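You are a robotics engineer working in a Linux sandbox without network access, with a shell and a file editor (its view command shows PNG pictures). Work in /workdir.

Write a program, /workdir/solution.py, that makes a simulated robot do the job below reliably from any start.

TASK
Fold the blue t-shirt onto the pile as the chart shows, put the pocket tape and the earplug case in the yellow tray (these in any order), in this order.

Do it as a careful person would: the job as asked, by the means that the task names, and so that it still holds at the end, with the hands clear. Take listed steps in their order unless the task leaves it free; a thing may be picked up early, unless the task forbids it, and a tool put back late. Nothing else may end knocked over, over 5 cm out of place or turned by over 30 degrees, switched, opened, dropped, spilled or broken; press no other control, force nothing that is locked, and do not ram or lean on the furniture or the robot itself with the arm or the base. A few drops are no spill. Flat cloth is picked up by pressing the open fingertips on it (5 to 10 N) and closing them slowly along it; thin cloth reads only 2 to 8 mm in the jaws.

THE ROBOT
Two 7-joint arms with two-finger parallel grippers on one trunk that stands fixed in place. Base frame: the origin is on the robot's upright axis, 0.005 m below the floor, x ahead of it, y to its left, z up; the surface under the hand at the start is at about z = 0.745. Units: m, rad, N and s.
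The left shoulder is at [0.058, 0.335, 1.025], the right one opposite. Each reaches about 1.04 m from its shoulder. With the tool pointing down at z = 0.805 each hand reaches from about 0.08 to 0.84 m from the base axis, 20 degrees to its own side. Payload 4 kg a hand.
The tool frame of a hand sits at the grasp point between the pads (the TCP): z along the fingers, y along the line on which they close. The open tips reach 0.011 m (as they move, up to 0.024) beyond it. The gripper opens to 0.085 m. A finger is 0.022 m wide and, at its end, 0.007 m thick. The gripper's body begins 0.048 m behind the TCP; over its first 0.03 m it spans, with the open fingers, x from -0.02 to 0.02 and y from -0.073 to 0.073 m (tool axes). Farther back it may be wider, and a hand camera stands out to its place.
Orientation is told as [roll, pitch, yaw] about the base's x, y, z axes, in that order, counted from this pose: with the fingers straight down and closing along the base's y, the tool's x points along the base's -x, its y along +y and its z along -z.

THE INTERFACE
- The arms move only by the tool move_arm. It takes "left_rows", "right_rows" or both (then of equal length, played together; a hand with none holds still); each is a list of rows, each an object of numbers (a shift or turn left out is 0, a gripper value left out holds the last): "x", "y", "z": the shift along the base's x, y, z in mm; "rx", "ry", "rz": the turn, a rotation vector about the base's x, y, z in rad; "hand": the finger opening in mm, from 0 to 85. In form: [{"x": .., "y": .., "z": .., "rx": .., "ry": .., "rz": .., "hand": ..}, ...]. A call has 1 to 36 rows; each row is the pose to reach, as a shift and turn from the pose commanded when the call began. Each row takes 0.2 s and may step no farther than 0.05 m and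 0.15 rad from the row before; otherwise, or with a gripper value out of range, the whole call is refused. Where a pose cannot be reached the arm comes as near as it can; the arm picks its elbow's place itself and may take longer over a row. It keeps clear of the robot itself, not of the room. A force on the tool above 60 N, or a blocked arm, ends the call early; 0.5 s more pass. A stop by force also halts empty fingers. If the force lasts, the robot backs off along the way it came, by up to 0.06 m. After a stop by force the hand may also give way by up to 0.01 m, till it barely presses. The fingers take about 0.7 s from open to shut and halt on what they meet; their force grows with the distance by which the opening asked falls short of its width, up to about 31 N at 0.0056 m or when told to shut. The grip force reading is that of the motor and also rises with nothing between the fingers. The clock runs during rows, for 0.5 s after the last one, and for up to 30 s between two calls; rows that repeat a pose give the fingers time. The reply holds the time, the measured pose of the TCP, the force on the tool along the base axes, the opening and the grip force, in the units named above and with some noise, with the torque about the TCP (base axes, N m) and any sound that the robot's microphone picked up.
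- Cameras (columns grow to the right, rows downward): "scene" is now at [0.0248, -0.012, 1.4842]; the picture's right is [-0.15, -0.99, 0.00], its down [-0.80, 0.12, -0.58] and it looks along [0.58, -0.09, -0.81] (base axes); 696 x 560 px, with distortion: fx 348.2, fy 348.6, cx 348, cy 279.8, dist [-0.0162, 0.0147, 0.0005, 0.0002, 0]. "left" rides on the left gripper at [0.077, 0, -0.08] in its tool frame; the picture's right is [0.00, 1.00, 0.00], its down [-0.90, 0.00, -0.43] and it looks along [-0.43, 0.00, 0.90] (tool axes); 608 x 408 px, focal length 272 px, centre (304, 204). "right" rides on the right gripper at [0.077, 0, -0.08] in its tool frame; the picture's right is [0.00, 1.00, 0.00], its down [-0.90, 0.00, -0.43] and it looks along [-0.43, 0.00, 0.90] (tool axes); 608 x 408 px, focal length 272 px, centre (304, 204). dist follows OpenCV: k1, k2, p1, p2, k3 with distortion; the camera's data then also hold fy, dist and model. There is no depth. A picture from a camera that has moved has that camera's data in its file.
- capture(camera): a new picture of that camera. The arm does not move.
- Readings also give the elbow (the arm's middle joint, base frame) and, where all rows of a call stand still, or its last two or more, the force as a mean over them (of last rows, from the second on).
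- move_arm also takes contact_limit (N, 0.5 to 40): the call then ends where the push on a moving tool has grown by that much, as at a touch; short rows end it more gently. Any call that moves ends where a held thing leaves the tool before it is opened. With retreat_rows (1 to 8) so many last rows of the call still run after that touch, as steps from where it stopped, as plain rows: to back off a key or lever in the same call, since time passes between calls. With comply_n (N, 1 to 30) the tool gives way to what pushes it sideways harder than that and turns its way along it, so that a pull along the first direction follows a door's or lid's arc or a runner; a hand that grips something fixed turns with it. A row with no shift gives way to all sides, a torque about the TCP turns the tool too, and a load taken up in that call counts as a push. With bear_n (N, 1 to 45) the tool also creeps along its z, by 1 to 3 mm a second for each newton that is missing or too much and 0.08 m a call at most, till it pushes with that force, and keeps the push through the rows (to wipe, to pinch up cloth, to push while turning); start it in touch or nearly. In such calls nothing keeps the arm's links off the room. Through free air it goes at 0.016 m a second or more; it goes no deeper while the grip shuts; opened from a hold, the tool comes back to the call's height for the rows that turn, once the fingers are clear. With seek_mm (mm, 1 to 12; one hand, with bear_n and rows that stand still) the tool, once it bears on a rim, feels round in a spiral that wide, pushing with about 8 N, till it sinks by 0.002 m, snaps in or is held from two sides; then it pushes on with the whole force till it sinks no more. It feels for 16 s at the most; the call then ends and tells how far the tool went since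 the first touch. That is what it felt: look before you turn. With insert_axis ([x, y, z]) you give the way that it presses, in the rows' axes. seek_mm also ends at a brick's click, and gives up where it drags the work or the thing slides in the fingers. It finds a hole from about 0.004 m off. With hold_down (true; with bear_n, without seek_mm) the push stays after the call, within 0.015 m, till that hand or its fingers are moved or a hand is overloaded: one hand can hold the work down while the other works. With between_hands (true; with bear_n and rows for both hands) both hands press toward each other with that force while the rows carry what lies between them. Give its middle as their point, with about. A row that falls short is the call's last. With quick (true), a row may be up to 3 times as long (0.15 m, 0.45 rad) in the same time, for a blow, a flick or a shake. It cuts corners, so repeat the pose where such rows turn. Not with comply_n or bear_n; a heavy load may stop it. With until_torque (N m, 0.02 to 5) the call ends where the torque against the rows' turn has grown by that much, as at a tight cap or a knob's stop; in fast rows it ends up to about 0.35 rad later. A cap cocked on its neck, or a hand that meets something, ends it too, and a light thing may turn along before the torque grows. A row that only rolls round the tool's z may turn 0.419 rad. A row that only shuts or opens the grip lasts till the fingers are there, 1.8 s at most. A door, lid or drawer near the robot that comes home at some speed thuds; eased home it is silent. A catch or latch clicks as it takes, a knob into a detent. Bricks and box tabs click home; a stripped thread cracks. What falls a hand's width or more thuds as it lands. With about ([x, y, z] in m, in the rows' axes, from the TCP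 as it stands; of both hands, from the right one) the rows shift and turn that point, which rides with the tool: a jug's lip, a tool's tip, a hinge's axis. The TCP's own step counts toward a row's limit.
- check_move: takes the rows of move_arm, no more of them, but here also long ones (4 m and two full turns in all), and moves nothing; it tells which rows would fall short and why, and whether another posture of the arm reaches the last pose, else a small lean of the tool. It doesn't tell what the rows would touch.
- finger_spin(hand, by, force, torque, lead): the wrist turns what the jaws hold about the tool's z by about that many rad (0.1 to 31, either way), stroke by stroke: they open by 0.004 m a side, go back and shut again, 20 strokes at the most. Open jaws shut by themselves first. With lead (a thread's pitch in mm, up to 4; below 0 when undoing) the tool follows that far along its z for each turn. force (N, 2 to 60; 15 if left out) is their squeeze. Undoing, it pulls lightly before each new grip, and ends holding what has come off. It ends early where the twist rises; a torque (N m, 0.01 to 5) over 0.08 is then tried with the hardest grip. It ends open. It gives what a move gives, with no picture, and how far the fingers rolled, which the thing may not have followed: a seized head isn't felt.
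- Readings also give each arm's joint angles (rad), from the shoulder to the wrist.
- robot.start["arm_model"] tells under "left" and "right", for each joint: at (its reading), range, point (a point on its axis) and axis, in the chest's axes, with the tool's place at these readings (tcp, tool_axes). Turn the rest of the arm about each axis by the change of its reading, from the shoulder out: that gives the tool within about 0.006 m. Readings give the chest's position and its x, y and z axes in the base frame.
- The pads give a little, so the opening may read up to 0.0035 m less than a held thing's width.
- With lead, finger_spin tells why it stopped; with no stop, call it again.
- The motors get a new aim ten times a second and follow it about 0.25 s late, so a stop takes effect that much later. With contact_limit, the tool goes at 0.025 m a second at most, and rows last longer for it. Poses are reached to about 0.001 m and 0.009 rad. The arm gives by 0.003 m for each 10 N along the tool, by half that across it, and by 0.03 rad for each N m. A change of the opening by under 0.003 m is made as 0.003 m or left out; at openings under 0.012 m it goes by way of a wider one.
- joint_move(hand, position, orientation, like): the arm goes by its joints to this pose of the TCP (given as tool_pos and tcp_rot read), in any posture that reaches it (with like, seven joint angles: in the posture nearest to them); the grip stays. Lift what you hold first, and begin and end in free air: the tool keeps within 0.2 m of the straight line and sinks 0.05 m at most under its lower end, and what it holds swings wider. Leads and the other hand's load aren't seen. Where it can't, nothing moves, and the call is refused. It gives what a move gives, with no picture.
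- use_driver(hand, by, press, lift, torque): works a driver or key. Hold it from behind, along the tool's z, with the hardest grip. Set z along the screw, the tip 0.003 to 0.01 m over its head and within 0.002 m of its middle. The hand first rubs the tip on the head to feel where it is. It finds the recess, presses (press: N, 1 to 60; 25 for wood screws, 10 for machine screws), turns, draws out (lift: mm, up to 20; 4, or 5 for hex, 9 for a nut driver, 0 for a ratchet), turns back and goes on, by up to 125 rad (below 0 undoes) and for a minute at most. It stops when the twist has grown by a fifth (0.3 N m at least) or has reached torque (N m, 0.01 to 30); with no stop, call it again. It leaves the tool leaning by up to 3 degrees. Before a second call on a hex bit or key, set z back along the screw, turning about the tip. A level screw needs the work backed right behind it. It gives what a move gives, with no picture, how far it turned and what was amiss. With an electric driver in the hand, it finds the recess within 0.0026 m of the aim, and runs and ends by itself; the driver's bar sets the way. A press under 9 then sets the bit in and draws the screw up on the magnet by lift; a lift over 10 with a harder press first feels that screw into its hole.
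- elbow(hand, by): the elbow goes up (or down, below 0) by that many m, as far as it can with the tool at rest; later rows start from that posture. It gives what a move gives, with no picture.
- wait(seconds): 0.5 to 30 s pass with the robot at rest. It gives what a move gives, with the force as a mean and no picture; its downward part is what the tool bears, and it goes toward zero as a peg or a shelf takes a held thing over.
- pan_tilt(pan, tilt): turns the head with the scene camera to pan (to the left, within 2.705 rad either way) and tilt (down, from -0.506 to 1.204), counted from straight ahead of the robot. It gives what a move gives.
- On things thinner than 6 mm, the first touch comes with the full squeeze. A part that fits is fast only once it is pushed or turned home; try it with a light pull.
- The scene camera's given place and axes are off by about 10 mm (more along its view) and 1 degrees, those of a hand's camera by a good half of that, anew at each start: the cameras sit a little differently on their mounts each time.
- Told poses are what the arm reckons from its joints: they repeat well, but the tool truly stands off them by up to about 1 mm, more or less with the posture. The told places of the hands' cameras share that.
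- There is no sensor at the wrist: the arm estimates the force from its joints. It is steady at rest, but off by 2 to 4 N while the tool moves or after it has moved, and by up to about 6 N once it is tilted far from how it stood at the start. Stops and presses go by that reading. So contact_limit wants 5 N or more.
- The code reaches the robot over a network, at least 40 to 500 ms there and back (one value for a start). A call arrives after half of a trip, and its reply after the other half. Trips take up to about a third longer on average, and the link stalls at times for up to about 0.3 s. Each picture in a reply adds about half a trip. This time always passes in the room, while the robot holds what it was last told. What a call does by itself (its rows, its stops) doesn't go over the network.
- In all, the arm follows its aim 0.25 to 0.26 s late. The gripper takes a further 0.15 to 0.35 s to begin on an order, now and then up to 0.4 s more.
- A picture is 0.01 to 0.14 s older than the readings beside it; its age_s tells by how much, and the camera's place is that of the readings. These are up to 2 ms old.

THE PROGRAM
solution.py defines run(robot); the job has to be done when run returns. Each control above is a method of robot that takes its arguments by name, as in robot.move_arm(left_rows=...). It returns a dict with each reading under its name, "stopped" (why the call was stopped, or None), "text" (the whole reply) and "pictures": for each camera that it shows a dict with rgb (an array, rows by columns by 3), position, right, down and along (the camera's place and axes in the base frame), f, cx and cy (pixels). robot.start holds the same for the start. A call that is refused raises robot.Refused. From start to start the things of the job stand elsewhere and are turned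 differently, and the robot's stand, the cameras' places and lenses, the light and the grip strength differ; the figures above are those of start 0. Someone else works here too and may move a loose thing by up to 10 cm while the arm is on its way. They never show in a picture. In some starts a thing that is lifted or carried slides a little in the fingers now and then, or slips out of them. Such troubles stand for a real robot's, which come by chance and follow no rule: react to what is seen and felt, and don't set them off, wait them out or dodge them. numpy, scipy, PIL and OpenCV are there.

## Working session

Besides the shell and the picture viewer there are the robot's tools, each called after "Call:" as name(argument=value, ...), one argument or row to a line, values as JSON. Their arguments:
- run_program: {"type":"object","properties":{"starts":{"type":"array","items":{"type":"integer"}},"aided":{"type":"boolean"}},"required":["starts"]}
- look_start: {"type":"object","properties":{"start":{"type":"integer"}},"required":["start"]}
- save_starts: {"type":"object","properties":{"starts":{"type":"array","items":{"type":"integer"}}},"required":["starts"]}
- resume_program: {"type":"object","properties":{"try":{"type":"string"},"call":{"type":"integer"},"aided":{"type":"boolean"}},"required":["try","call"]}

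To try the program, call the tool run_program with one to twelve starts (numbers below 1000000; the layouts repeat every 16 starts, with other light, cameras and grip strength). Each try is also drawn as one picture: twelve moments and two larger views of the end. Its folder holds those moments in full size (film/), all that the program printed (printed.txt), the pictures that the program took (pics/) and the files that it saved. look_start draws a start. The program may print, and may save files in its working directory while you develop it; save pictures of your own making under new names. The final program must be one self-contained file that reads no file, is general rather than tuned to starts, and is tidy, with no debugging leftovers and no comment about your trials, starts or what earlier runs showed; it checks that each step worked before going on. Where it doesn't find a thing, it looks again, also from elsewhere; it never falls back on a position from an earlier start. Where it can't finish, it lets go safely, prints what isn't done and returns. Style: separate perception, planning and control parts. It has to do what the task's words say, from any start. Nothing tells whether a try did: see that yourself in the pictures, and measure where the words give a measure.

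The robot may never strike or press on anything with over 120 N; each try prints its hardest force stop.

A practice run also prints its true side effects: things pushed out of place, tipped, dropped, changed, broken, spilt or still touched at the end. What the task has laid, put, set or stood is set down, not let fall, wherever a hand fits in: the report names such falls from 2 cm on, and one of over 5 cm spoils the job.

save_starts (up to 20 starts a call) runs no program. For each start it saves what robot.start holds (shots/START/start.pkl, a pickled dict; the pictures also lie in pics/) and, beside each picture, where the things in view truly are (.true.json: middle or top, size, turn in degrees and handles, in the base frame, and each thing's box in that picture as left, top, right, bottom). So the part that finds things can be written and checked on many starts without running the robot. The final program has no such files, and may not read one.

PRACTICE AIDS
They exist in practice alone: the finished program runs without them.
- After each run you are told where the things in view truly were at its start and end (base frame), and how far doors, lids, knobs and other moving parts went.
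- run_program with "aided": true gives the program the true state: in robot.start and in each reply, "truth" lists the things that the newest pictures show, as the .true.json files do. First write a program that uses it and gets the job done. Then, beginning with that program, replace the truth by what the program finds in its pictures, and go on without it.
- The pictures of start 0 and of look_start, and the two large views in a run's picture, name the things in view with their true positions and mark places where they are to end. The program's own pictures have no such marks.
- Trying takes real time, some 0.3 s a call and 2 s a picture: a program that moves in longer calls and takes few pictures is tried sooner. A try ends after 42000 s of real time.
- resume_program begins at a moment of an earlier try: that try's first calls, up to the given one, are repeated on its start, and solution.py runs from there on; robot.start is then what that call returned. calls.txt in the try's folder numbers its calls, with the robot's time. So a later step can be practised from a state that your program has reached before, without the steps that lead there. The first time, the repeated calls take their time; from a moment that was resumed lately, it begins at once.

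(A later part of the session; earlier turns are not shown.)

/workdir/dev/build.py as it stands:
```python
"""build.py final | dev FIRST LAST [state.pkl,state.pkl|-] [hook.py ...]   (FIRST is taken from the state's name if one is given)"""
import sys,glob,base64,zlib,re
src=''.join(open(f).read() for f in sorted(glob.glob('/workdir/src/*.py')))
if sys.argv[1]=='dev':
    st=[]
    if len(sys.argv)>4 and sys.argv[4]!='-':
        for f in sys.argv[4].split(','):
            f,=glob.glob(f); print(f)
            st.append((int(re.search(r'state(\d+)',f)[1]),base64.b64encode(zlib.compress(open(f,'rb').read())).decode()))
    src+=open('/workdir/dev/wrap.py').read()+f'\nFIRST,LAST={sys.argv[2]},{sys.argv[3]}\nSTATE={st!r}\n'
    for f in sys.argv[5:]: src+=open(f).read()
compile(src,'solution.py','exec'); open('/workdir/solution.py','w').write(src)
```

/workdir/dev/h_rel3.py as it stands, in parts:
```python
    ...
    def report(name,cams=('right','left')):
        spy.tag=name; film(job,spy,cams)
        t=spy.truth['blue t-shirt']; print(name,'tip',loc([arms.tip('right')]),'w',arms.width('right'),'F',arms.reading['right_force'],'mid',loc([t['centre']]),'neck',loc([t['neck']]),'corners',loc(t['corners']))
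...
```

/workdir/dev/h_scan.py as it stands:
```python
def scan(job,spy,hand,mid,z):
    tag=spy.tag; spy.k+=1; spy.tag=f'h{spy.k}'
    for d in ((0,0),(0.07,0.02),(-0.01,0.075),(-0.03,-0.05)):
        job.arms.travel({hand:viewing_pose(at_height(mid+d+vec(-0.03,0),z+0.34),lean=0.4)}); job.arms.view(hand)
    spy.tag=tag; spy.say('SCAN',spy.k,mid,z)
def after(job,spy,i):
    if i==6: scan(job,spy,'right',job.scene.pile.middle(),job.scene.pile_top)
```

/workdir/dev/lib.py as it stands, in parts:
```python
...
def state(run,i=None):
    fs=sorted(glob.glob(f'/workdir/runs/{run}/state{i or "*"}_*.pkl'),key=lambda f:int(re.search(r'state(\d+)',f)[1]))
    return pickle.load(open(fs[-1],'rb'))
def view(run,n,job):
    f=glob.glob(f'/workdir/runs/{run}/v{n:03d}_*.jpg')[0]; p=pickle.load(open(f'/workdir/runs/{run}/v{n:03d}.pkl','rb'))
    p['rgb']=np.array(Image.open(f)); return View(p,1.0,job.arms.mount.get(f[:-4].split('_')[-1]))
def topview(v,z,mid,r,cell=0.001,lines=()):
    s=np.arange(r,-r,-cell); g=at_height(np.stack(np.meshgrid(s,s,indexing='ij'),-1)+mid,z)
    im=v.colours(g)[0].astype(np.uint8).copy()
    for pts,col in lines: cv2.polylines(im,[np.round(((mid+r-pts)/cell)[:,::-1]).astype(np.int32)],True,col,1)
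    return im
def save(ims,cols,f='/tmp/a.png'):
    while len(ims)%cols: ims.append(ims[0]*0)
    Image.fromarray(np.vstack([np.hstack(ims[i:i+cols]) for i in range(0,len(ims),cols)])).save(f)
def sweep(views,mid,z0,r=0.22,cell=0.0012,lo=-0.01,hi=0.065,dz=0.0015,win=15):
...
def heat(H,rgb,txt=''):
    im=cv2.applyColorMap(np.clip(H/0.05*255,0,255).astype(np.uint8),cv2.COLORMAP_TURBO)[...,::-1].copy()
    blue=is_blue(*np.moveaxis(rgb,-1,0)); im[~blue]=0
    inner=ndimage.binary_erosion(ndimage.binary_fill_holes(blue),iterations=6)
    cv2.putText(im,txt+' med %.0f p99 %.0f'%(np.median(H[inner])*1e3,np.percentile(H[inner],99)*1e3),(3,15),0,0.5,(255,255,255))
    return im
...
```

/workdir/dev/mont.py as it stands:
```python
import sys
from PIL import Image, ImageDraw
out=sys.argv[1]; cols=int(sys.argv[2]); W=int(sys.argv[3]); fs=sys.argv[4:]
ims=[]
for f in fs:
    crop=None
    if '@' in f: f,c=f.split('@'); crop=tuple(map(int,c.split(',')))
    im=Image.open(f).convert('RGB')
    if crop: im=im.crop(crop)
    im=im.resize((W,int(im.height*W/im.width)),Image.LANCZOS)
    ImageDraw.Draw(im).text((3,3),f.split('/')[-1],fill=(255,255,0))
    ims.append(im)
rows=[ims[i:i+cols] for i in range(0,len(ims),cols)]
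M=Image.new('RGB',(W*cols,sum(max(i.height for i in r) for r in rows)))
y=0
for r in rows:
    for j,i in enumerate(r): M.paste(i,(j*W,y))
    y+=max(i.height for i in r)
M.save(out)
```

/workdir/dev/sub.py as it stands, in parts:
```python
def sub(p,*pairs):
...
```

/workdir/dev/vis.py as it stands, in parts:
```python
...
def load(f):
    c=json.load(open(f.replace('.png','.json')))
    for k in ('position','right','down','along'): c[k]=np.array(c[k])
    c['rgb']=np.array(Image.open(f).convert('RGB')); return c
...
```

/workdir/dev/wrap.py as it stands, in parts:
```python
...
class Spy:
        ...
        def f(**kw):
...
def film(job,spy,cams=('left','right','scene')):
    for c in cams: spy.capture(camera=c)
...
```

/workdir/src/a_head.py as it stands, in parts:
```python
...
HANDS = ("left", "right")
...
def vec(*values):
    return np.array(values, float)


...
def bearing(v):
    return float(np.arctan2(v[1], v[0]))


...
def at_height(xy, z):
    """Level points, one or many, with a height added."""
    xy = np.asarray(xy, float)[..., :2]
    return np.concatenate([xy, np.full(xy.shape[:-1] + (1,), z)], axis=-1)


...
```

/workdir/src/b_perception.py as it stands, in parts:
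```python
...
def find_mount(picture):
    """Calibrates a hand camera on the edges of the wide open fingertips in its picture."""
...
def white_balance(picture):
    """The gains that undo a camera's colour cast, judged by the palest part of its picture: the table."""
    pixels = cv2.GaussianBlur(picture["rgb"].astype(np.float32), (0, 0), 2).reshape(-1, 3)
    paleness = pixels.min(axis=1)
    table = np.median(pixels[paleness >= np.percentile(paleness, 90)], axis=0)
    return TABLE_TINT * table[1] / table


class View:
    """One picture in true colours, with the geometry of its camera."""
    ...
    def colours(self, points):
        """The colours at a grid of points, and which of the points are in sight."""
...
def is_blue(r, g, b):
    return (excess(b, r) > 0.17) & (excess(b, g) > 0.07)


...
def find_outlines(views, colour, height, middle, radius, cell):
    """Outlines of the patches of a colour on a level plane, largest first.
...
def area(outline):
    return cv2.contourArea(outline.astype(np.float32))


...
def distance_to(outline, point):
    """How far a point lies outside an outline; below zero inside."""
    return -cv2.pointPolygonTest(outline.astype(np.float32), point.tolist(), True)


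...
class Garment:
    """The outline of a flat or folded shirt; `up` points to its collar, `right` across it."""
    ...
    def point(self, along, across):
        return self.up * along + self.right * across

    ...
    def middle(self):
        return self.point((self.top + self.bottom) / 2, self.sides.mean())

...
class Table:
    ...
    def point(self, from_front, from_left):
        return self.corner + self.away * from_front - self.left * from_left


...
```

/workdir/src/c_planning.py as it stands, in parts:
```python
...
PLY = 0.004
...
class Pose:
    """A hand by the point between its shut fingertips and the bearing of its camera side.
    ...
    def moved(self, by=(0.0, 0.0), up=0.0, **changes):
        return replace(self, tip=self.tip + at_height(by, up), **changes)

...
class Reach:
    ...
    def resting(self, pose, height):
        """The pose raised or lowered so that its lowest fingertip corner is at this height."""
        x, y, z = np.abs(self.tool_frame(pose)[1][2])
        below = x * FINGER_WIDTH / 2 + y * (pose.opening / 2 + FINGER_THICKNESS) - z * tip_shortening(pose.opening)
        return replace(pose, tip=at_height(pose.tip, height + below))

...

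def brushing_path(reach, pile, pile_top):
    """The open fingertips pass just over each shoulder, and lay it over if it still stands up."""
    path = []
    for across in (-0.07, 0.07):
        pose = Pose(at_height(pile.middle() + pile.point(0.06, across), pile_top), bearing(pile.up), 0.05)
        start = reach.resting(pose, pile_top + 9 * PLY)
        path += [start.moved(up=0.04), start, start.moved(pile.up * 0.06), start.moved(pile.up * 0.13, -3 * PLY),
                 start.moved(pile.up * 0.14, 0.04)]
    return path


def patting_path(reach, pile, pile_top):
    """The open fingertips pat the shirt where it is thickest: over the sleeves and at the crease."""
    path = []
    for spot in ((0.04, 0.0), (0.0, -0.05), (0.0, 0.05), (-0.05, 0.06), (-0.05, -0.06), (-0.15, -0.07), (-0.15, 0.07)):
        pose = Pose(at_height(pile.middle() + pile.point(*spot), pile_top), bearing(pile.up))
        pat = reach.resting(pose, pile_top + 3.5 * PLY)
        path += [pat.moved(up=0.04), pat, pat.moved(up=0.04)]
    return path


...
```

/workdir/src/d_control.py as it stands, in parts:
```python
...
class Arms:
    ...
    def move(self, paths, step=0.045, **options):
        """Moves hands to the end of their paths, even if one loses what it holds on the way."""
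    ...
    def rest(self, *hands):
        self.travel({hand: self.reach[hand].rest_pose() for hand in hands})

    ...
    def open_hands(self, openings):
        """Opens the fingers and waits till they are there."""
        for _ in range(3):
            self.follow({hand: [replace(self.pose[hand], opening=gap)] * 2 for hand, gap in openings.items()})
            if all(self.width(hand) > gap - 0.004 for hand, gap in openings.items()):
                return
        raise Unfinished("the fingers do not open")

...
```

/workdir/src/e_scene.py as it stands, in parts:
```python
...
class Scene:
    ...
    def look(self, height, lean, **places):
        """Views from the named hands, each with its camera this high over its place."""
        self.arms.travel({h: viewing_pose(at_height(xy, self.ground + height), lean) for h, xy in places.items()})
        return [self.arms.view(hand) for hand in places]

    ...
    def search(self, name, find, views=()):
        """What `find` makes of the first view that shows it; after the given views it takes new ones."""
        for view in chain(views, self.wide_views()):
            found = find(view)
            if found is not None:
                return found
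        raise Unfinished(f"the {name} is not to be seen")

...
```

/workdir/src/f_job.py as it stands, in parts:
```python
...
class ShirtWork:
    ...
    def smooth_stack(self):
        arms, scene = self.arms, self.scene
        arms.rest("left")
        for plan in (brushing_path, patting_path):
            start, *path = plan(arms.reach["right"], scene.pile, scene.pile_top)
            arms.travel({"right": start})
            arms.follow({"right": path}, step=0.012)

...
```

View /tmp/a.png

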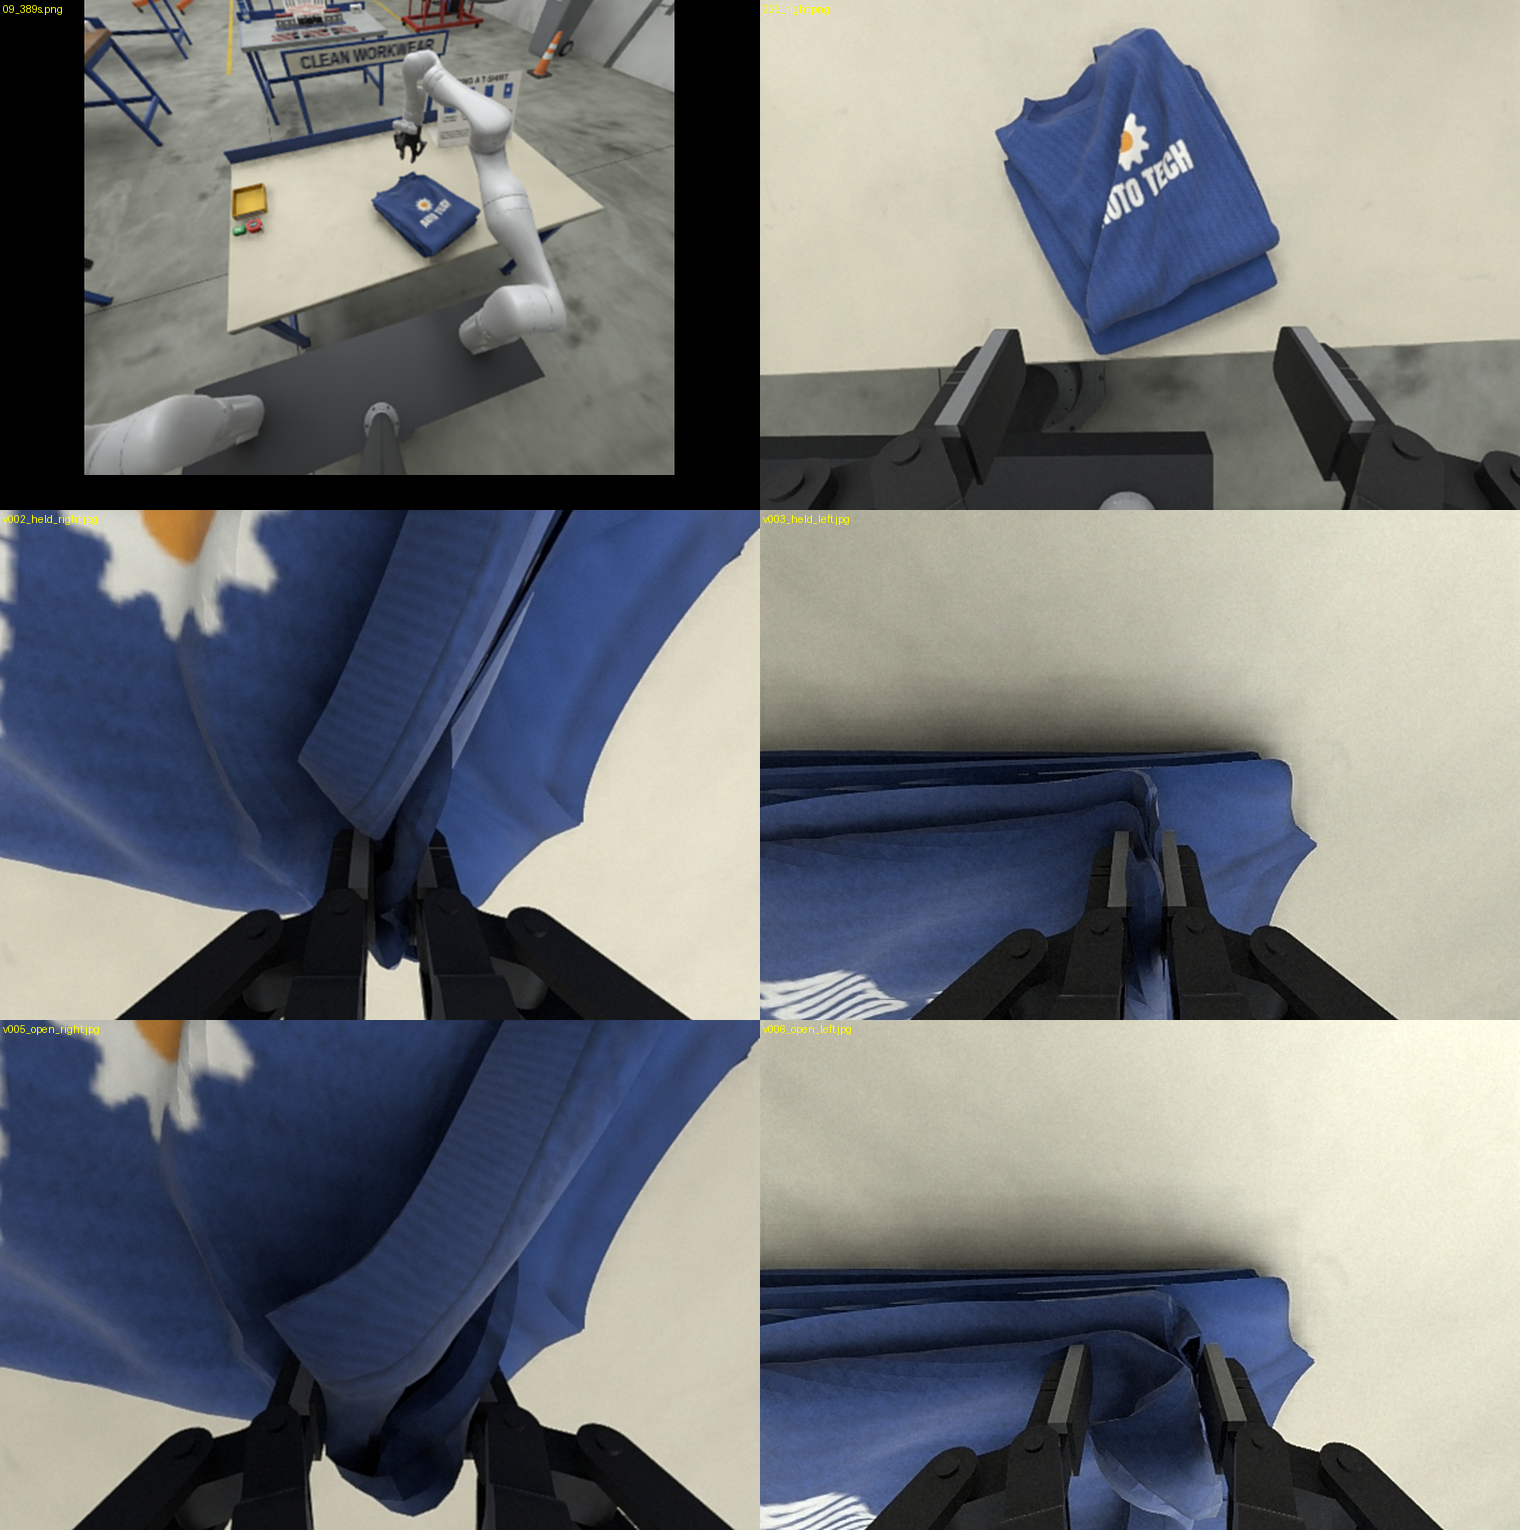

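```bash
cd /workdir && cat dev/h_brush.py; ls -d runs/06[0-8]* | tr '\n' ' '; for d in runs/06[5-8]*; do echo "== $d"; tail -c 900 $d/printed.txt; done 2>/dev/null | tail -70; python3 dev/mont.py /tmp/a.png 3 500 runs/072_start159/v*brush3[05]*.jpg runs/072_start159/v*brush4[05]*.jpg runs/072_start159/v*brush50*.jpg runs/072_start159/v*brush55*.jpg; python3 - <<'EOF'
from PIL import Image
im=Image.open('/workdir/runs/070_start159/film/09_389s.png'); print(im.size)
w,h=im.size; im.crop((int(w*.46),int(h*.33),int(w*.70),int(h*.57))).resize((900,730),Image.LANCZOS).save('/tmp/b.png')
EOF
```

```text
def hook(job,spy):
    def brush(): job.work.pat_flat()
    job.steps=lambda:[None]*7+[brush]
def after(job,spy,i): scan(job,spy,'right',job.scene.pile.middle(),job.scene.pile_top)
runs/060_start83 runs/061_start81 runs/062_start77 runs/063_start87 runs/064_start87 runs/065_start77 runs/066_start81 runs/067_start83 runs/068_start81 == runs/065_start77
real 616
== runs/066_start81
real 502
== runs/067_start83
real 551
== runs/068_start81
real 136
(640, 400)
```

View /tmp/a.png

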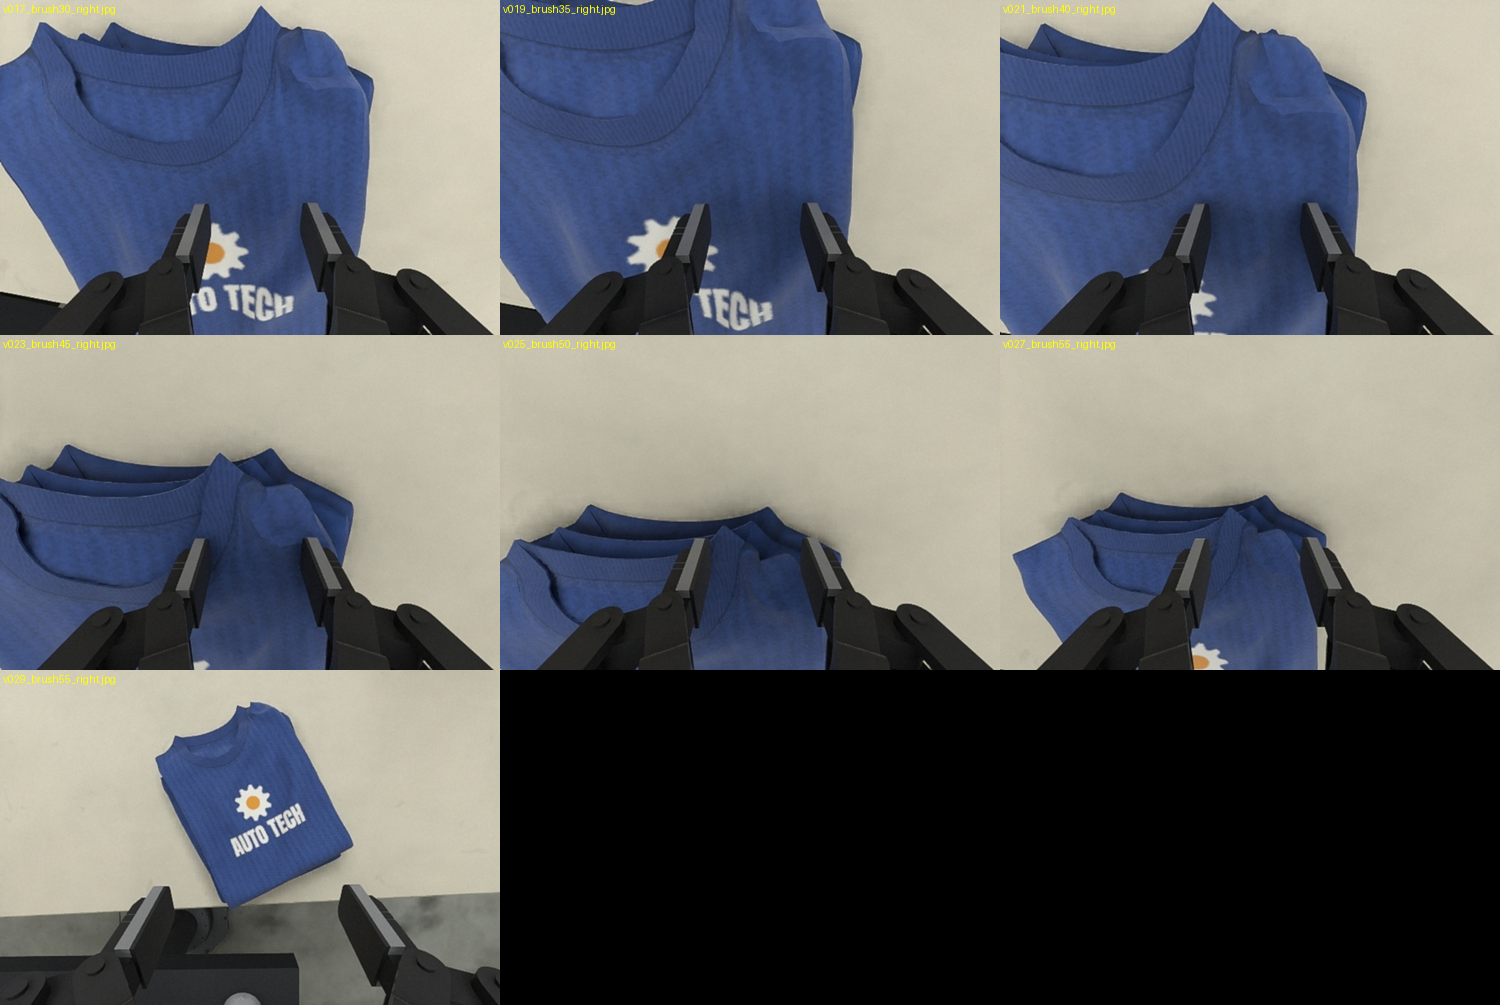

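View /tmp/b.png

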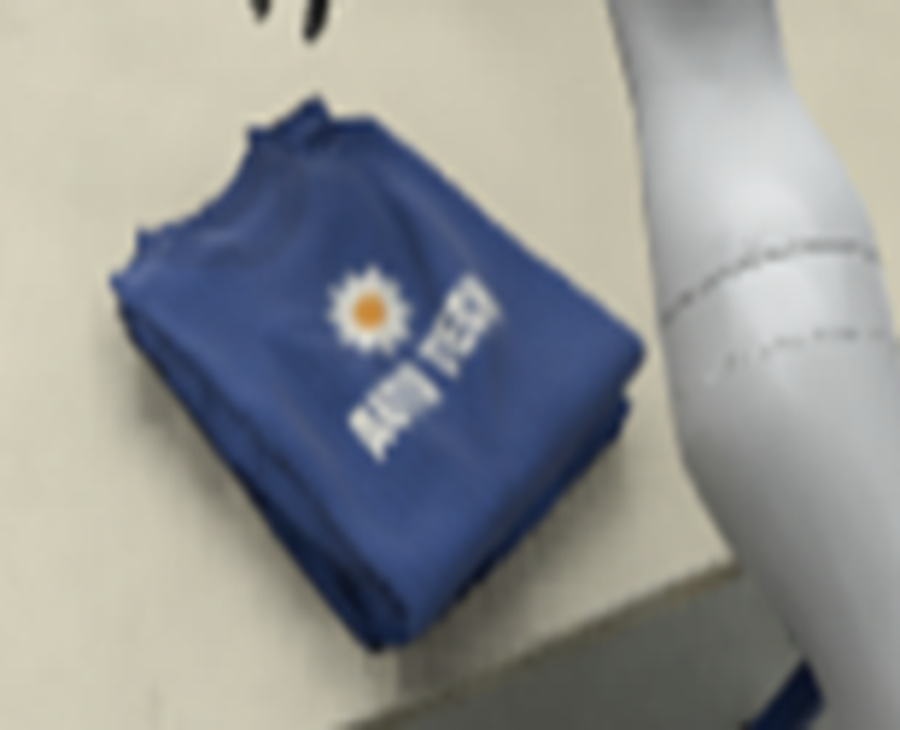

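```bash
cd /workdir && cat > /tmp/h.py <<'EOF'
exec(open('/workdir/dev/lib.py').read())
ims=[]
for d in sorted(glob.glob('/workdir/runs/055_*')+glob.glob('/workdir/runs/059_*')+glob.glob('/workdir/runs/06[0-8]_*')):
    run=d.split('/')[-1]
    try: job=state(run)
    except Exception as e: continue
    for m in re.finditer(r'SCAN (\d+) \[\s*(\S+)\s+(\S+?)\s*\] (\S+)',open(d+'/log.txt').read()):
        vs=[view(run,int(f.split('/v')[-1][:3]),job) for f in sorted(glob.glob(f'{d}/v*_h{m[1]}_*.jpg'))]
        mid=vec(float(m[2]),float(m[3])); H,rgb,c=sweep(vs,mid,float(m[4]),hi=0.09)
        s=np.arange(0.22,-0.22,-0.0012); xy=np.stack(np.meshgrid(s,s,indexing='ij'),-1); p=job.scene.pile
        al,ac=xy@p.up,xy@p.right
        out=[]
        for lo,hi in ((-0.105,-0.035),(0.035,0.105)):
            out.append([int(np.percentile(H[(al>a)&(al<a+0.025)&(ac>lo)&(ac<hi)],97)*1e3) for a in np.arange(0.05,0.16,0.025)])
        print(run,out)
        if run[:3] in('066','068','065'): ims+= [topview(vs[0],float(m[4])+0.02,mid,0.22,0.0012),heat(H,rgb,run)]
save(ims,6)
EOF
python3 /tmp/h.py; grep -c . runs/066_start81/calls.txt; ls runs/066_start81/state* runs/068_start81/state*; grep -n wait runs/068_start81/calls.txt
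```

```text
055_start69 [[27, 27, 27, 24, 81], [31, 28, 33, 28, 55]]
055_start75 [[21, 24, 24, 16, 61], [27, 30, 28, 19, 24]]
055_start76 [[27, 25, 25, 21, 87], [27, 25, 22, 87, 87]]
055_start77 [[28, 30, 30, 63, 64], [33, 30, 28, 33, 58]]
055_start78 [[24, 24, 24, 75, 73], [25, 27, 24, 85, 82]]
055_start79 [[27, 28, 28, 24, 87], [25, 24, 22, 16, 54]]
055_start81 [[25, 22, 22, 22, 67], [28, 28, 27, 27, 24]]
055_start82 [[27, 27, 24, 19, 88], [36, 34, 87, 81, 60]]
055_start83 [[22, 21, 22, 22, 79], [28, 22, 22, 64, 54]]
055_start84 [[21, 19, 19, 19, 48], [28, 25, 25, 87, 82]]
055_start85 [[25, 25, 25, 19, 10], [25, 22, 21, 88, 88]]
055_start87 [[28, 27, 24, 19, 88], [30, 30, 27, 85, 54]]
060_start83 [[22, 22, 22, 21, 84], [21, 21, 24, 63, 52]]
061_start81 [[24, 27, 27, 24, 66], [27, 30, 27, 28, 24]]
062_start77 [[25, 25, 25, 78, 60], [31, 28, 28, 31, 34]]
063_start87 [[27, 25, 24, 19, 85], [27, 27, 25, 27, 40]]
064_start87 [[27, 25, 22, 18, 84], [28, 30, 25, 36, 45]]
065_start77 [[27, 27, 24, 21, 57], [34, 30, 30, 36, 50]]
066_start81 [[24, 48, 54, 87, 80], [27, 25, 24, 25, 25]]
067_start83 [[27, 24, 24, 24, 88], [21, 22, 21, 44, 48]]
068_start81 [[24, 27, 27, 27, 64], [27, 27, 24, 24, 25]]
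204
runs/066_start81/state6_call165.pkl
runs/066_start81/state7_call39.pkl
runs/068_start81/state6_call165.pkl
runs/068_start81/state7_call39.pkl
runs/068_start81/state8_call19.pkl
166:166 341.4 s wait
205:205 436.5 s wait
```

View /tmp/a.png

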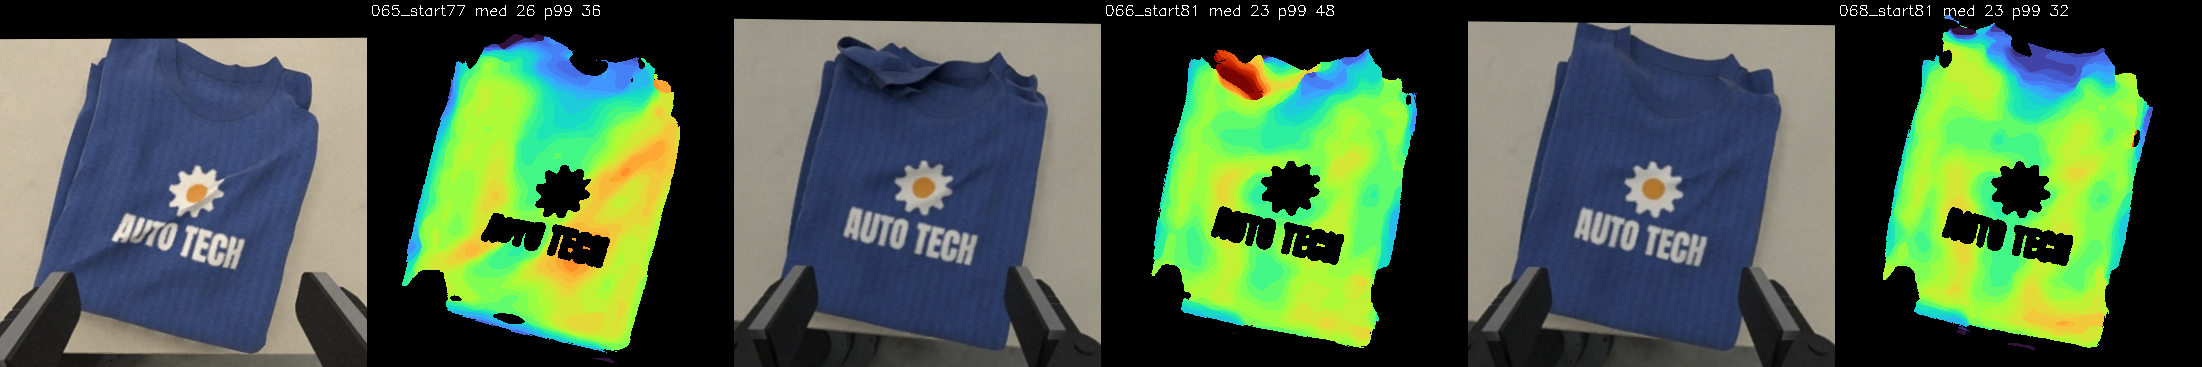

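```bash
cd /workdir && cat > /tmp/e.py <<'EOF'
import sys; sys.path.insert(0,'/workdir/dev')
from sub import sub
sub('c_planning.py',
(('def brushing_path','def patting_path'),'''def brushing_path(reach, pile, pile_top):
    """The open fingertips lay a shoulder over if it still stands up; one that lies flat they must not touch.

    The right shoulder is the thicker one."""
    path = []
    for across, height in ((-0.07, 0.038), (0.07, 0.045)):
        pose = Pose(at_height(pile.middle() + pile.point(0.06, across), pile_top), bearing(pile.up), 0.05)
        start = reach.resting(pose, pile_top + height)
        path += [start.moved(up=0.04), start, start.moved(pile.up * 0.07), start.moved(pile.up * 0.13, -2 * PLY),
                 start.moved(pile.up * 0.14, 0.04)]
    return path


'''))
sub('f_job.py',('for plan in (brushing_path, patting_path):','for plan in (patting_path, brushing_path):'))
EOF
python3 /tmp/e.py; cat > dev/h_brush.py <<'EOF'
def hook(job,spy):
    job.arms.gains=dict.fromkeys(('left','right','scene'),1.0)
    def brush():
        film(job,spy,('right',)); job.work.smooth_stack()
    job.steps=lambda:[None]*7+[brush]
def after(job,spy,i): scan(job,spy,'right',job.scene.pile.middle(),job.scene.pile_top)
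EOF
python3 dev/build.py dev 7 8 'runs/066_start81/state7*' dev/h_scan.py dev/h_brush.py; cat dev/skew2.py dev/stack.py
```

```text
runs/066_start81/state7_call39.pkl
exec(open('/workdir/dev/lib.py').read())
import ast
def loc(c,g): return (np.array(c)[...,:2]-g.middle())@np.column_stack([g.up,g.right])*1e3
def quad(c,g):
    q=loc(c,g); pick=lambda a,b:q[np.argmax(q@[a,b])]
    return pick(-1,-1),pick(-1,1),pick(1,-1),pick(1,1)
def hand(d,f):
    p=pickle.load(open(d+'/v'+f.split('/v')[-1][:3]+'.pkl','rb'))
    cam=np.column_stack([p['right'],p['down'],p['along']]); tool=cam@np.column_stack([[0,1,0],unit([-0.9,0,-0.43]),unit([-0.43,0,0.9])]).T
    return np.array(p['position'])+tool@vec(-0.077,0,0.104),Rotation.from_matrix(tool@np.diag([1.,-1,-1])).as_euler('ZXY')*[1,1,-1]
names='centre croff shoff crL crR hangL hangR stripL stripR sideL sideR leanL leanR0 leanR wl wr'.split()
print(' '*11,' '.join('%6s'%n[:6] for n in names)); ALL=[]
for pre in sys.argv[1:]:
  R=[]
  for d in sorted(glob.glob(f'/workdir/runs/{pre}*')):
    run=d.split('/')[-1]
    if not glob.glob(d+'/state6_*') or not glob.glob(d+'/v*_f6land_left.jpg'): continue
    s=state(run,6).scene; pile=s.pile
    log=open(d+'/log.txt').read(); l6=log.split('=== STEP 6')[1].split('=== STEP 7')[0]
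    t=ast.literal_eval(re.search(r'true blue t-shirt (.*)',l6)[1])
    (tl,el),(tr,er)=[hand(d,sorted(glob.glob(d+f'/v*_f6land_{h}.jpg'))[-1]) for h in HANDS]
    e0=hand(d,sorted(glob.glob(d+f'/v*_f6scoop_right.jpg'))[-1])[1]
    w=re.findall(r' w (\S+) g',l6[:l6.rindex('LAND')])[-2:]
    tl,tr=loc(tl,pile),loc(tr,pile); a,b,c,dd=quad(t['corners'],pile)
    row=[loc(t['centre'],pile)[1],(a[1]+b[1])/2,(c[1]+dd[1])/2,a[0],b[0],tl[0]-a[0],tr[0]-b[0],c[0]-tl[0],dd[0]-tr[0],tl[1]-c[1],dd[1]-tr[1],np.degrees(el[2]),np.degrees(e0[2]),np.degrees(er[2]),float(w[0])*1e3,float(w[1])*1e3]
    R.append(row); print(run,' '.join('%6.1f'%v for v in row))
  R=np.array(R); ALL+=list(R); print('mean       ',' '.join('%6.1f'%v for v in R.mean(0))); print('sd         ',' '.join('%6.1f'%v for v in R.std(0)))
print('corr       ',' '.join('%6.2f'%v for v in np.corrcoef(np.array(ALL).T)[1]))
"""stack.py RUNPREFIX...: the shirt on the pile with the bare pile's outline (red), true corners (yellow), height map"""
exec(open('/workdir/dev/lib.py').read())
import ast
def sq(p,r=0.002): return np.array(p[:2])+np.array([[r,r],[r,-r],[-r,-r],[-r,r]])
ims=[]
for d in sorted(sum((glob.glob(f'/workdir/runs/{a}*') for a in sys.argv[1:]),[])):
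    run=d.split('/')[-1]
    if not glob.glob(d+'/v*_f6land_left.jpg'): continue
    j=state(run,7 if glob.glob(d+'/state7_*') else 6); s=j.scene; pile=state(run,6).scene.pile
    log=open(d+'/log.txt').read().split('=== STEP 6')[1].split('=== STEP 7')[0]
    L=[(pile.outline,(255,0,0))]
    m=re.search(r'true blue t-shirt (.*)',log)
    if m:
        t=ast.literal_eval(m[1]); L+=[(sq(p),(255,255,0)) for p in t['corners']+[t['neck']]]+[(sq(p),(0,255,0)) for p in t['own_corners']]
        loc=lambda p:np.round((np.array(p)[...,:2]-pile.middle())@np.column_stack([pile.up,pile.right])*1e3).astype(int).tolist()
        print(run,'pile %.3f %.3f stack %.3f %.3f'%(pile.length,pile.width,s.pile.length,s.pile.width),'corners',loc(t['corners']),'hem',loc(t['own_corners'][:2]),'neck',loc(t['neck']),'top',round((t['top_z']-s.pile_top)*1e3),'true pile',[loc(ast.literal_eval(x)['centre']) for x in re.findall(r'true folded t-shirtTrue (.*)',log)])
    f=sorted(glob.glob(d+f'/v*_s6_right.jpg'))[-1]; v=view(run,int(f.split('/v')[-1][:3]),j); v.rgb=np.clip((v.rgb-15)*1.8,0,255)
    sc=scans(run,j)
    ims+=[topview(v,s.pile_top+0.012,pile.middle(),0.22,0.0012,L)]+[x[1] for x in sc[:1]]
save([cv2.resize(i,(260,260),interpolation=cv2.INTER_AREA) for i in ims] if len(ims)>12 else ims,6 if len(ims)>12 else 4)
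```

Call:
resume_program(
  try="066_start81",
  call=204,
  aided=true,
)

```text
start 81: the program ran to its end; ended at 491 s after 20 calls; force stops 0; side effects: ww tray was pushed out of place; ww pile was pushed out of place; picture: runs/074_start81/film.png
truly, at the start (base frame, m): blue t-shirt middle [0.723, -0.247, 0.74], its own corners (two of the hem, then the upper outer ends) [[0.937, -0.636, 0.739], [0.442, -0.59, 0.739], [0.379, -0.033, 0.739], [1.1, -0.099, 0.739]], the middle of its top edge [0.751, 0.065, 0.739], 100% lying open; pocket tape middle [0.423, 0.203, 0.751], turned -82.0 degrees; yellow tray top [0.567, 0.193, 0.742], turned -95.0 degrees; earplug case middle [0.41, 0.288, 0.748], turned -131.0 degrees; yellow tray middle [0.567, 0.193, 0.753], turned -95.0 degrees
truly, at the end (base frame, m): blue t-shirt middle [0.494, -0.396, 0.788], its own corners (two of the hem, then the upper outer ends) [[0.634, -0.353, 0.792], [0.561, -0.491, 0.789], [0.549, -0.33, 0.791], [0.529, -0.465, 0.786]], the middle of its top edge [0.674, -0.432, 0.778], 28% lying open; pocket tape middle [0.749, 0.353, 0.751], turned 85.0 degrees; yellow tray top [0.893, 0.294, 0.742], turned -95.0 degrees; earplug case middle [0.743, 0.291, 0.748], turned -95.0 degrees; folded t-shirt middle [0.512, -0.4, 0.767], turned -102.0 degrees; folded t-shirt middle [0.526, -0.415, 0.747], turned -105.0 degrees
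real 138
```

```bash
cd /workdir && cat > /tmp/h.py <<'EOF'
exec(open('/workdir/dev/lib.py').read())
run='074_start81'; job=state(run)
fs=sorted(glob.glob(f'/workdir/runs/{run}/v*_h1_*.jpg'),key=os.path.getmtime); print(fs)
d=f'/workdir/runs/{run}'
m=re.search(r'SCAN (\d+) \[\s*(\S+)\s+(\S+?)\s*\] (\S+)',open(d+'/log.txt').read())
vs=[view(run,int(f.split('/v')[-1][:3]),job) for f in sorted(fs) if int(f.split('/v')[-1][:3])<25]
mid=vec(float(m[2]),float(m[3])); H,rgb,c=sweep(vs,mid,float(m[4]))
a=cv2.resize(np.array(Image.open(sorted(glob.glob(d+'/v*_s7_right.jpg'))[0])),H.shape)
save([a,topview(vs[0],float(m[4])+0.02,mid,0.22,0.0012),heat(H,rgb,run)],3)
EOF
python3 /tmp/h.py; cat > dev/skew3.py <<'EOF'
"""skew3.py RUN...: turn of the print on the stack against the pile, with the pile's direction"""
exec(open('/workdir/dev/lib.py').read())
def pic(f):
    p=json.load(open(f[:-4]+'.json')); p['rgb']=np.array(Image.open(f).convert('RGB')); return p
R=[]
for d in sorted(sum((glob.glob(f'/workdir/runs/{a}*') for a in sys.argv[1:]),[]),key=lambda d:int(d.split('start')[-1])%16):
    if len(glob.glob(d+'/pics/*.png'))<30: continue
    p0=pic(d+'/pics/000_right.png'); mount=find_mount(p0); gains=white_balance(p0)
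    fs=sorted(glob.glob(d+'/pics/*_right.png'))[1:]
    P=[dict(pic(f),n=int(f.split('/')[-1][:3])) for f in fs]; top=P[-1]['position'][2]-0.5
    P=[p for p in P if abs(p['position'][2]-0.5-top)<0.006]
    near=[i for i,p in enumerate(P) if p['position'][1]>-0.55]; top+=0.038
    k=max(near[:-1],key=lambda i:P[i+1]['n']-P[i]['n'])
    def G(p,plies):
        v=View(p,gains,mount); mid=vec(*p['position'][:2])+vec(0.05,0)
        o=min([o for o in find_outlines([v],is_blue,top+(plies-2)*PLY,mid,0.35,0.0015) if area(o)>0.02],key=lambda o:distance_to(o,mid))
        return v,Garment(o,vec(1,0))
    v0,pile=G(P[k],0); v1,st=G(P[k+1],4)
    def pr(v,z):
        al,ac=np.meshgrid(np.arange(-0.14,0.12,0.001),np.arange(-0.11,0.11,0.001))
        m=~is_blue(*np.moveaxis(v.colours(at_height(pile.middle()+pile.point(al[...,None],ac[...,None]),z))[0],-1,0))
        c=al[m].mean(); t=m&(al<c-0.002); g=m&(al>c+0.002)
        return np.degrees(np.polyfit(ac[t],al[t],1)[0]),ac[t].mean()*1e3,ac[g].mean()*1e3,al[t].mean()*1e3
    a,b=pr(v0,top),pr(v1,top+0.024)
    sides=np.column_stack([pile.up,-pile.up,pile.right,-pile.right])
    grow=(np.percentile(st.outline@sides,99,axis=0)-np.percentile(pile.outline@sides,99,axis=0))*1e3
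    n=int(d.split('start')[-1]); row=[n%16,n,np.degrees(bearing(pile.up)),*pile.middle()*1e3,*a,*b,*grow]; R.append(row)
    print(' '.join('%6.1f'%x for x in row))
R=np.array(R); print('layout start dir x y | pile: rot text gear along | stack: rot text gear along | grow top bottom right left')
print(' '.join('%6.1f'%x for x in np.median(R,0))); print(' '.join('%6.1f'%x for x in R.std(0)))
np.save('/tmp/skew.npy',R)
EOF
python3 dev/skew3.py 069 070
```

```text
['/workdir/runs/074_start81/v014_h1_right.jpg', '/workdir/runs/074_start81/v016_h1_right.jpg', '/workdir/runs/074_start81/v018_h1_right.jpg', '/workdir/runs/074_start81/v020_h1_right.jpg']
   0.0  128.0    3.6  520.2 -336.2    0.4   -1.2   -1.4  -78.8    2.7    8.4    7.0  -64.1    6.3    0.7    6.5   -0.8
   0.0  144.0    3.9  517.2 -343.3    0.2   -1.4   -1.8  -78.0    2.4    6.4    3.2  -72.1    1.7    9.2    8.6    1.8
   1.0  129.0  -11.7  510.4 -411.7    0.3   -1.3   -1.6  -78.4   -0.3    5.6    5.1  -67.4    4.4    1.0    2.6   11.4
   1.0  145.0  -11.3  512.0 -398.6    0.4   -1.1   -1.2  -79.2    2.4    7.2    7.9  -59.5   11.5   -4.5    6.4    3.9
   2.0  130.0    7.6  515.5 -308.4    0.4   -1.3   -1.8  -77.6    1.2    1.9   -0.8  -70.2    1.6    4.8   -0.9    0.6
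   2.0  146.0    8.6  513.9 -285.4    0.3   -1.2   -1.5  -78.5    0.9    6.6    6.5  -69.9    0.3    7.0    4.1    4.0
   3.0  131.0    5.6  529.6 -336.8    0.4   -1.5   -1.6  -78.7    2.4    7.4    4.6  -71.0    0.5    8.4   10.5    3.9
   4.0  132.0    0.7  545.4 -329.6    0.3   -1.3   -1.6  -77.8    0.7    0.3   -2.2  -65.8    5.3   -2.1   -2.0    0.0
   5.0  133.0    7.2  518.1 -342.4    0.4   -1.0   -1.4  -79.6    2.8   11.5   10.0  -61.9   12.1   -2.7    7.5    2.6
   6.0  134.0    1.5  523.6 -333.3    0.3   -1.4   -1.6  -78.5    1.3   14.9   14.3  -71.3    1.2   10.1    1.7    0.6
   7.0  135.0    5.3  514.5 -388.3    0.3   -1.2   -1.5  -77.5   -0.6    1.7    1.0  -72.3   -0.1   11.6   -1.1   -2.0
   8.0  136.0    0.3  504.9 -413.1    0.2   -1.0   -1.3  -76.5   -0.2   -7.2   -5.6  -67.0    3.4    3.9   -3.4   -0.1
  10.0  138.0  -14.1  570.2 -377.7    0.2   -1.4   -1.7  -78.0   -0.0    2.1    1.3  -61.1   10.0   -4.7    1.6   -3.0
  11.0  123.0  -11.4  522.8 -396.2    0.2   -1.4   -1.5  -78.3   -0.3   -5.5   -4.2  -64.2   10.6    3.5   -5.2   15.5
  11.0  139.0  -11.5  521.5 -386.2    0.3   -1.1   -1.3  -78.8    0.7    7.1    4.3  -61.0   12.6   -5.1    6.5    7.6
  12.0  124.0    2.4  547.8 -416.3    0.3   -1.4   -1.7  -78.3    2.2   13.5   11.2  -67.9    2.7    4.5   14.8    3.7
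  12.0  140.0    4.1  545.9 -413.5    0.5  -13.1  -13.4  -77.9   -1.5   -8.8   -7.0  -69.1    2.4    9.6   -5.2    2.0
  13.0  125.0  -16.2  532.3 -374.2    0.3   -0.9   -1.2  -78.6   -1.7   -2.3   -1.8  -59.4    9.9   -5.6   -2.0    4.7
  13.0  141.0  -16.0  535.1 -379.2    0.3   -1.0   -0.9  -78.8   -2.1   -4.0   -1.9  -67.6    8.4    3.1   -4.5   10.1
  14.0  126.0   -1.5  550.9 -380.5    0.5   -1.8   -2.3  -78.2   -0.4    1.0    1.8  -62.5    9.0   -1.6   -1.9   -1.8
  14.0  142.0    0.1  550.0 -387.2    0.5   -2.3   -2.7  -77.4    4.4   -3.3   -3.7  -65.7    0.8   15.1   -4.2   -1.7
  15.0  143.0   21.8  536.5 -344.5    0.3   -1.2   -1.5  -78.5   -0.9    9.6   10.3  -66.4    3.5    0.3    4.5    5.3
  15.0  159.0   21.9  537.2 -354.4    0.2   -1.5   -1.6  -78.2    9.9   11.3   27.1   16.6   34.3   -4.6   11.7    5.7
layout start dir x y | pile: rot text gear along | stack: rot text gear along | grow top bottom right left
   8.0  135.0    1.5  523.6 -377.7    0.3   -1.3   -1.6  -78.3    0.7    5.6    3.2  -66.4    4.4    3.1    1.7    2.6
   5.2    8.5   10.4   16.1   35.3    0.1    2.4    2.4    0.6    2.5    6.6    7.5   17.3    7.2    5.9    5.7    4.5
```

View /tmp/a.png

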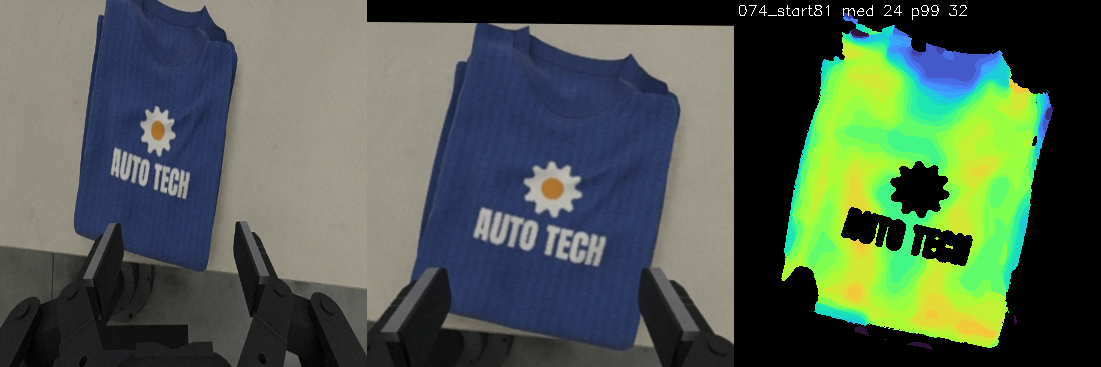

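```bash
cd /workdir && cat > dev/h_x.py <<'EOF'
def experiment(job,arms,pile,top,bite,report):
    arms.open_hands(dict.fromkeys(HANDS,0.04))
    arms.move({h:[arms.pose[h].moved(-pile.up*0.012),arms.pose[h].moved(-pile.up*0.02,0.1)] for h in HANDS},step=0.02)
    arms.rest('left'); job.scene.look(0.35,0.4,right=pile.middle()); report('before',('right',))
    job.work.smooth_stack()
    job.scene.look(0.35,0.4,right=pile.middle()); report('end',('right',))
EOF
python3 dev/build.py dev 6 7 st/state6_159.pkl dev/h_rel3.py dev/h_x.py
```

```text
st/state6_159.pkl
```

Call:
resume_program(
  try="070_start159",
  call=172,
  aided=true,
)

```text
start 159: the program ran to its end; ended at 451 s after 20 calls; force stops 0; side effects: ww pile was pushed out of place; ww tray was pushed out of place; picture: runs/075_start159/film.png
truly, at the start (base frame, m): blue t-shirt middle [0.719, -0.238, 0.751], its own corners (two of the hem, then the upper outer ends) [[0.982, -0.596, 0.751], [0.485, -0.615, 0.751], [0.351, -0.07, 0.75], [1.074, -0.042, 0.75]], the middle of its top edge [0.707, 0.075, 0.751], 100% lying open; pocket tape middle [0.35, 0.121, 0.762], turned -78.0 degrees; yellow tray top [0.508, 0.179, 0.753], turned -88.0 degrees; earplug case middle [0.445, 0.286, 0.759], turned 16.0 degrees; yellow tray middle [0.508, 0.179, 0.764], turned -88.0 degrees
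truly, at the end (base frame, m): blue t-shirt middle [0.543, -0.36, 0.801], its own corners (two of the hem, then the upper outer ends) [[0.625, -0.258, 0.798], [0.673, -0.381, 0.806], [0.54, -0.288, 0.808], [0.611, -0.394, 0.803]], the middle of its top edge [0.676, -0.28, 0.79], 27% lying open; pocket tape middle [0.67, 0.299, 0.762], turned -88.0 degrees; yellow tray top [0.816, 0.321, 0.753], turned -88.0 degrees; earplug case middle [0.668, 0.36, 0.759], turned 92.0 degrees; folded t-shirt middle [0.539, -0.352, 0.778], turned -68.0 degrees; folded t-shirt middle [0.554, -0.357, 0.758], turned -70.0 degrees
left heading-pile 90 tilt -0.04 lean -0.10 Pose(tip=array([ 0.569, -0.214,  0.812]), heading=np.float64(1.9539881325483353), opening=0.0, lean=np.float64(0.01999999999999985), tilt=0.0) z axis in pile frame [0.044 0.1  ] w 0.008
right heading-pile 110 tilt 0.00 lean 0.04 Pose(tip=array([ 0.642, -0.401,  0.814]), heading=np.float64(2.3015926535897933), opening=0.0, lean=np.float64(0.01999999999999985), tilt=0.0) z axis in pile frame [-0.013 -0.036] w 0.0101
before tip [[-28, -12, 187]] w 0.0851 F [1.0, -0.7, -2.1] mid [[-15, 6, 16]] neck [[152, -12, 10]] corners [[151, -135, 26], [-181, -118, 21], [-158, 156, 23], [138, 114, 16]]
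end tip [[-29, -11, 188]] w 0.0851 F [0.8, -1.6, -0.6] mid [[3, 7, 17]] neck [[156, -18, 6]] corners [[152, -139, 20], [-157, -112, 47], [-133, 153, 23], [213, 88, 3]]
```

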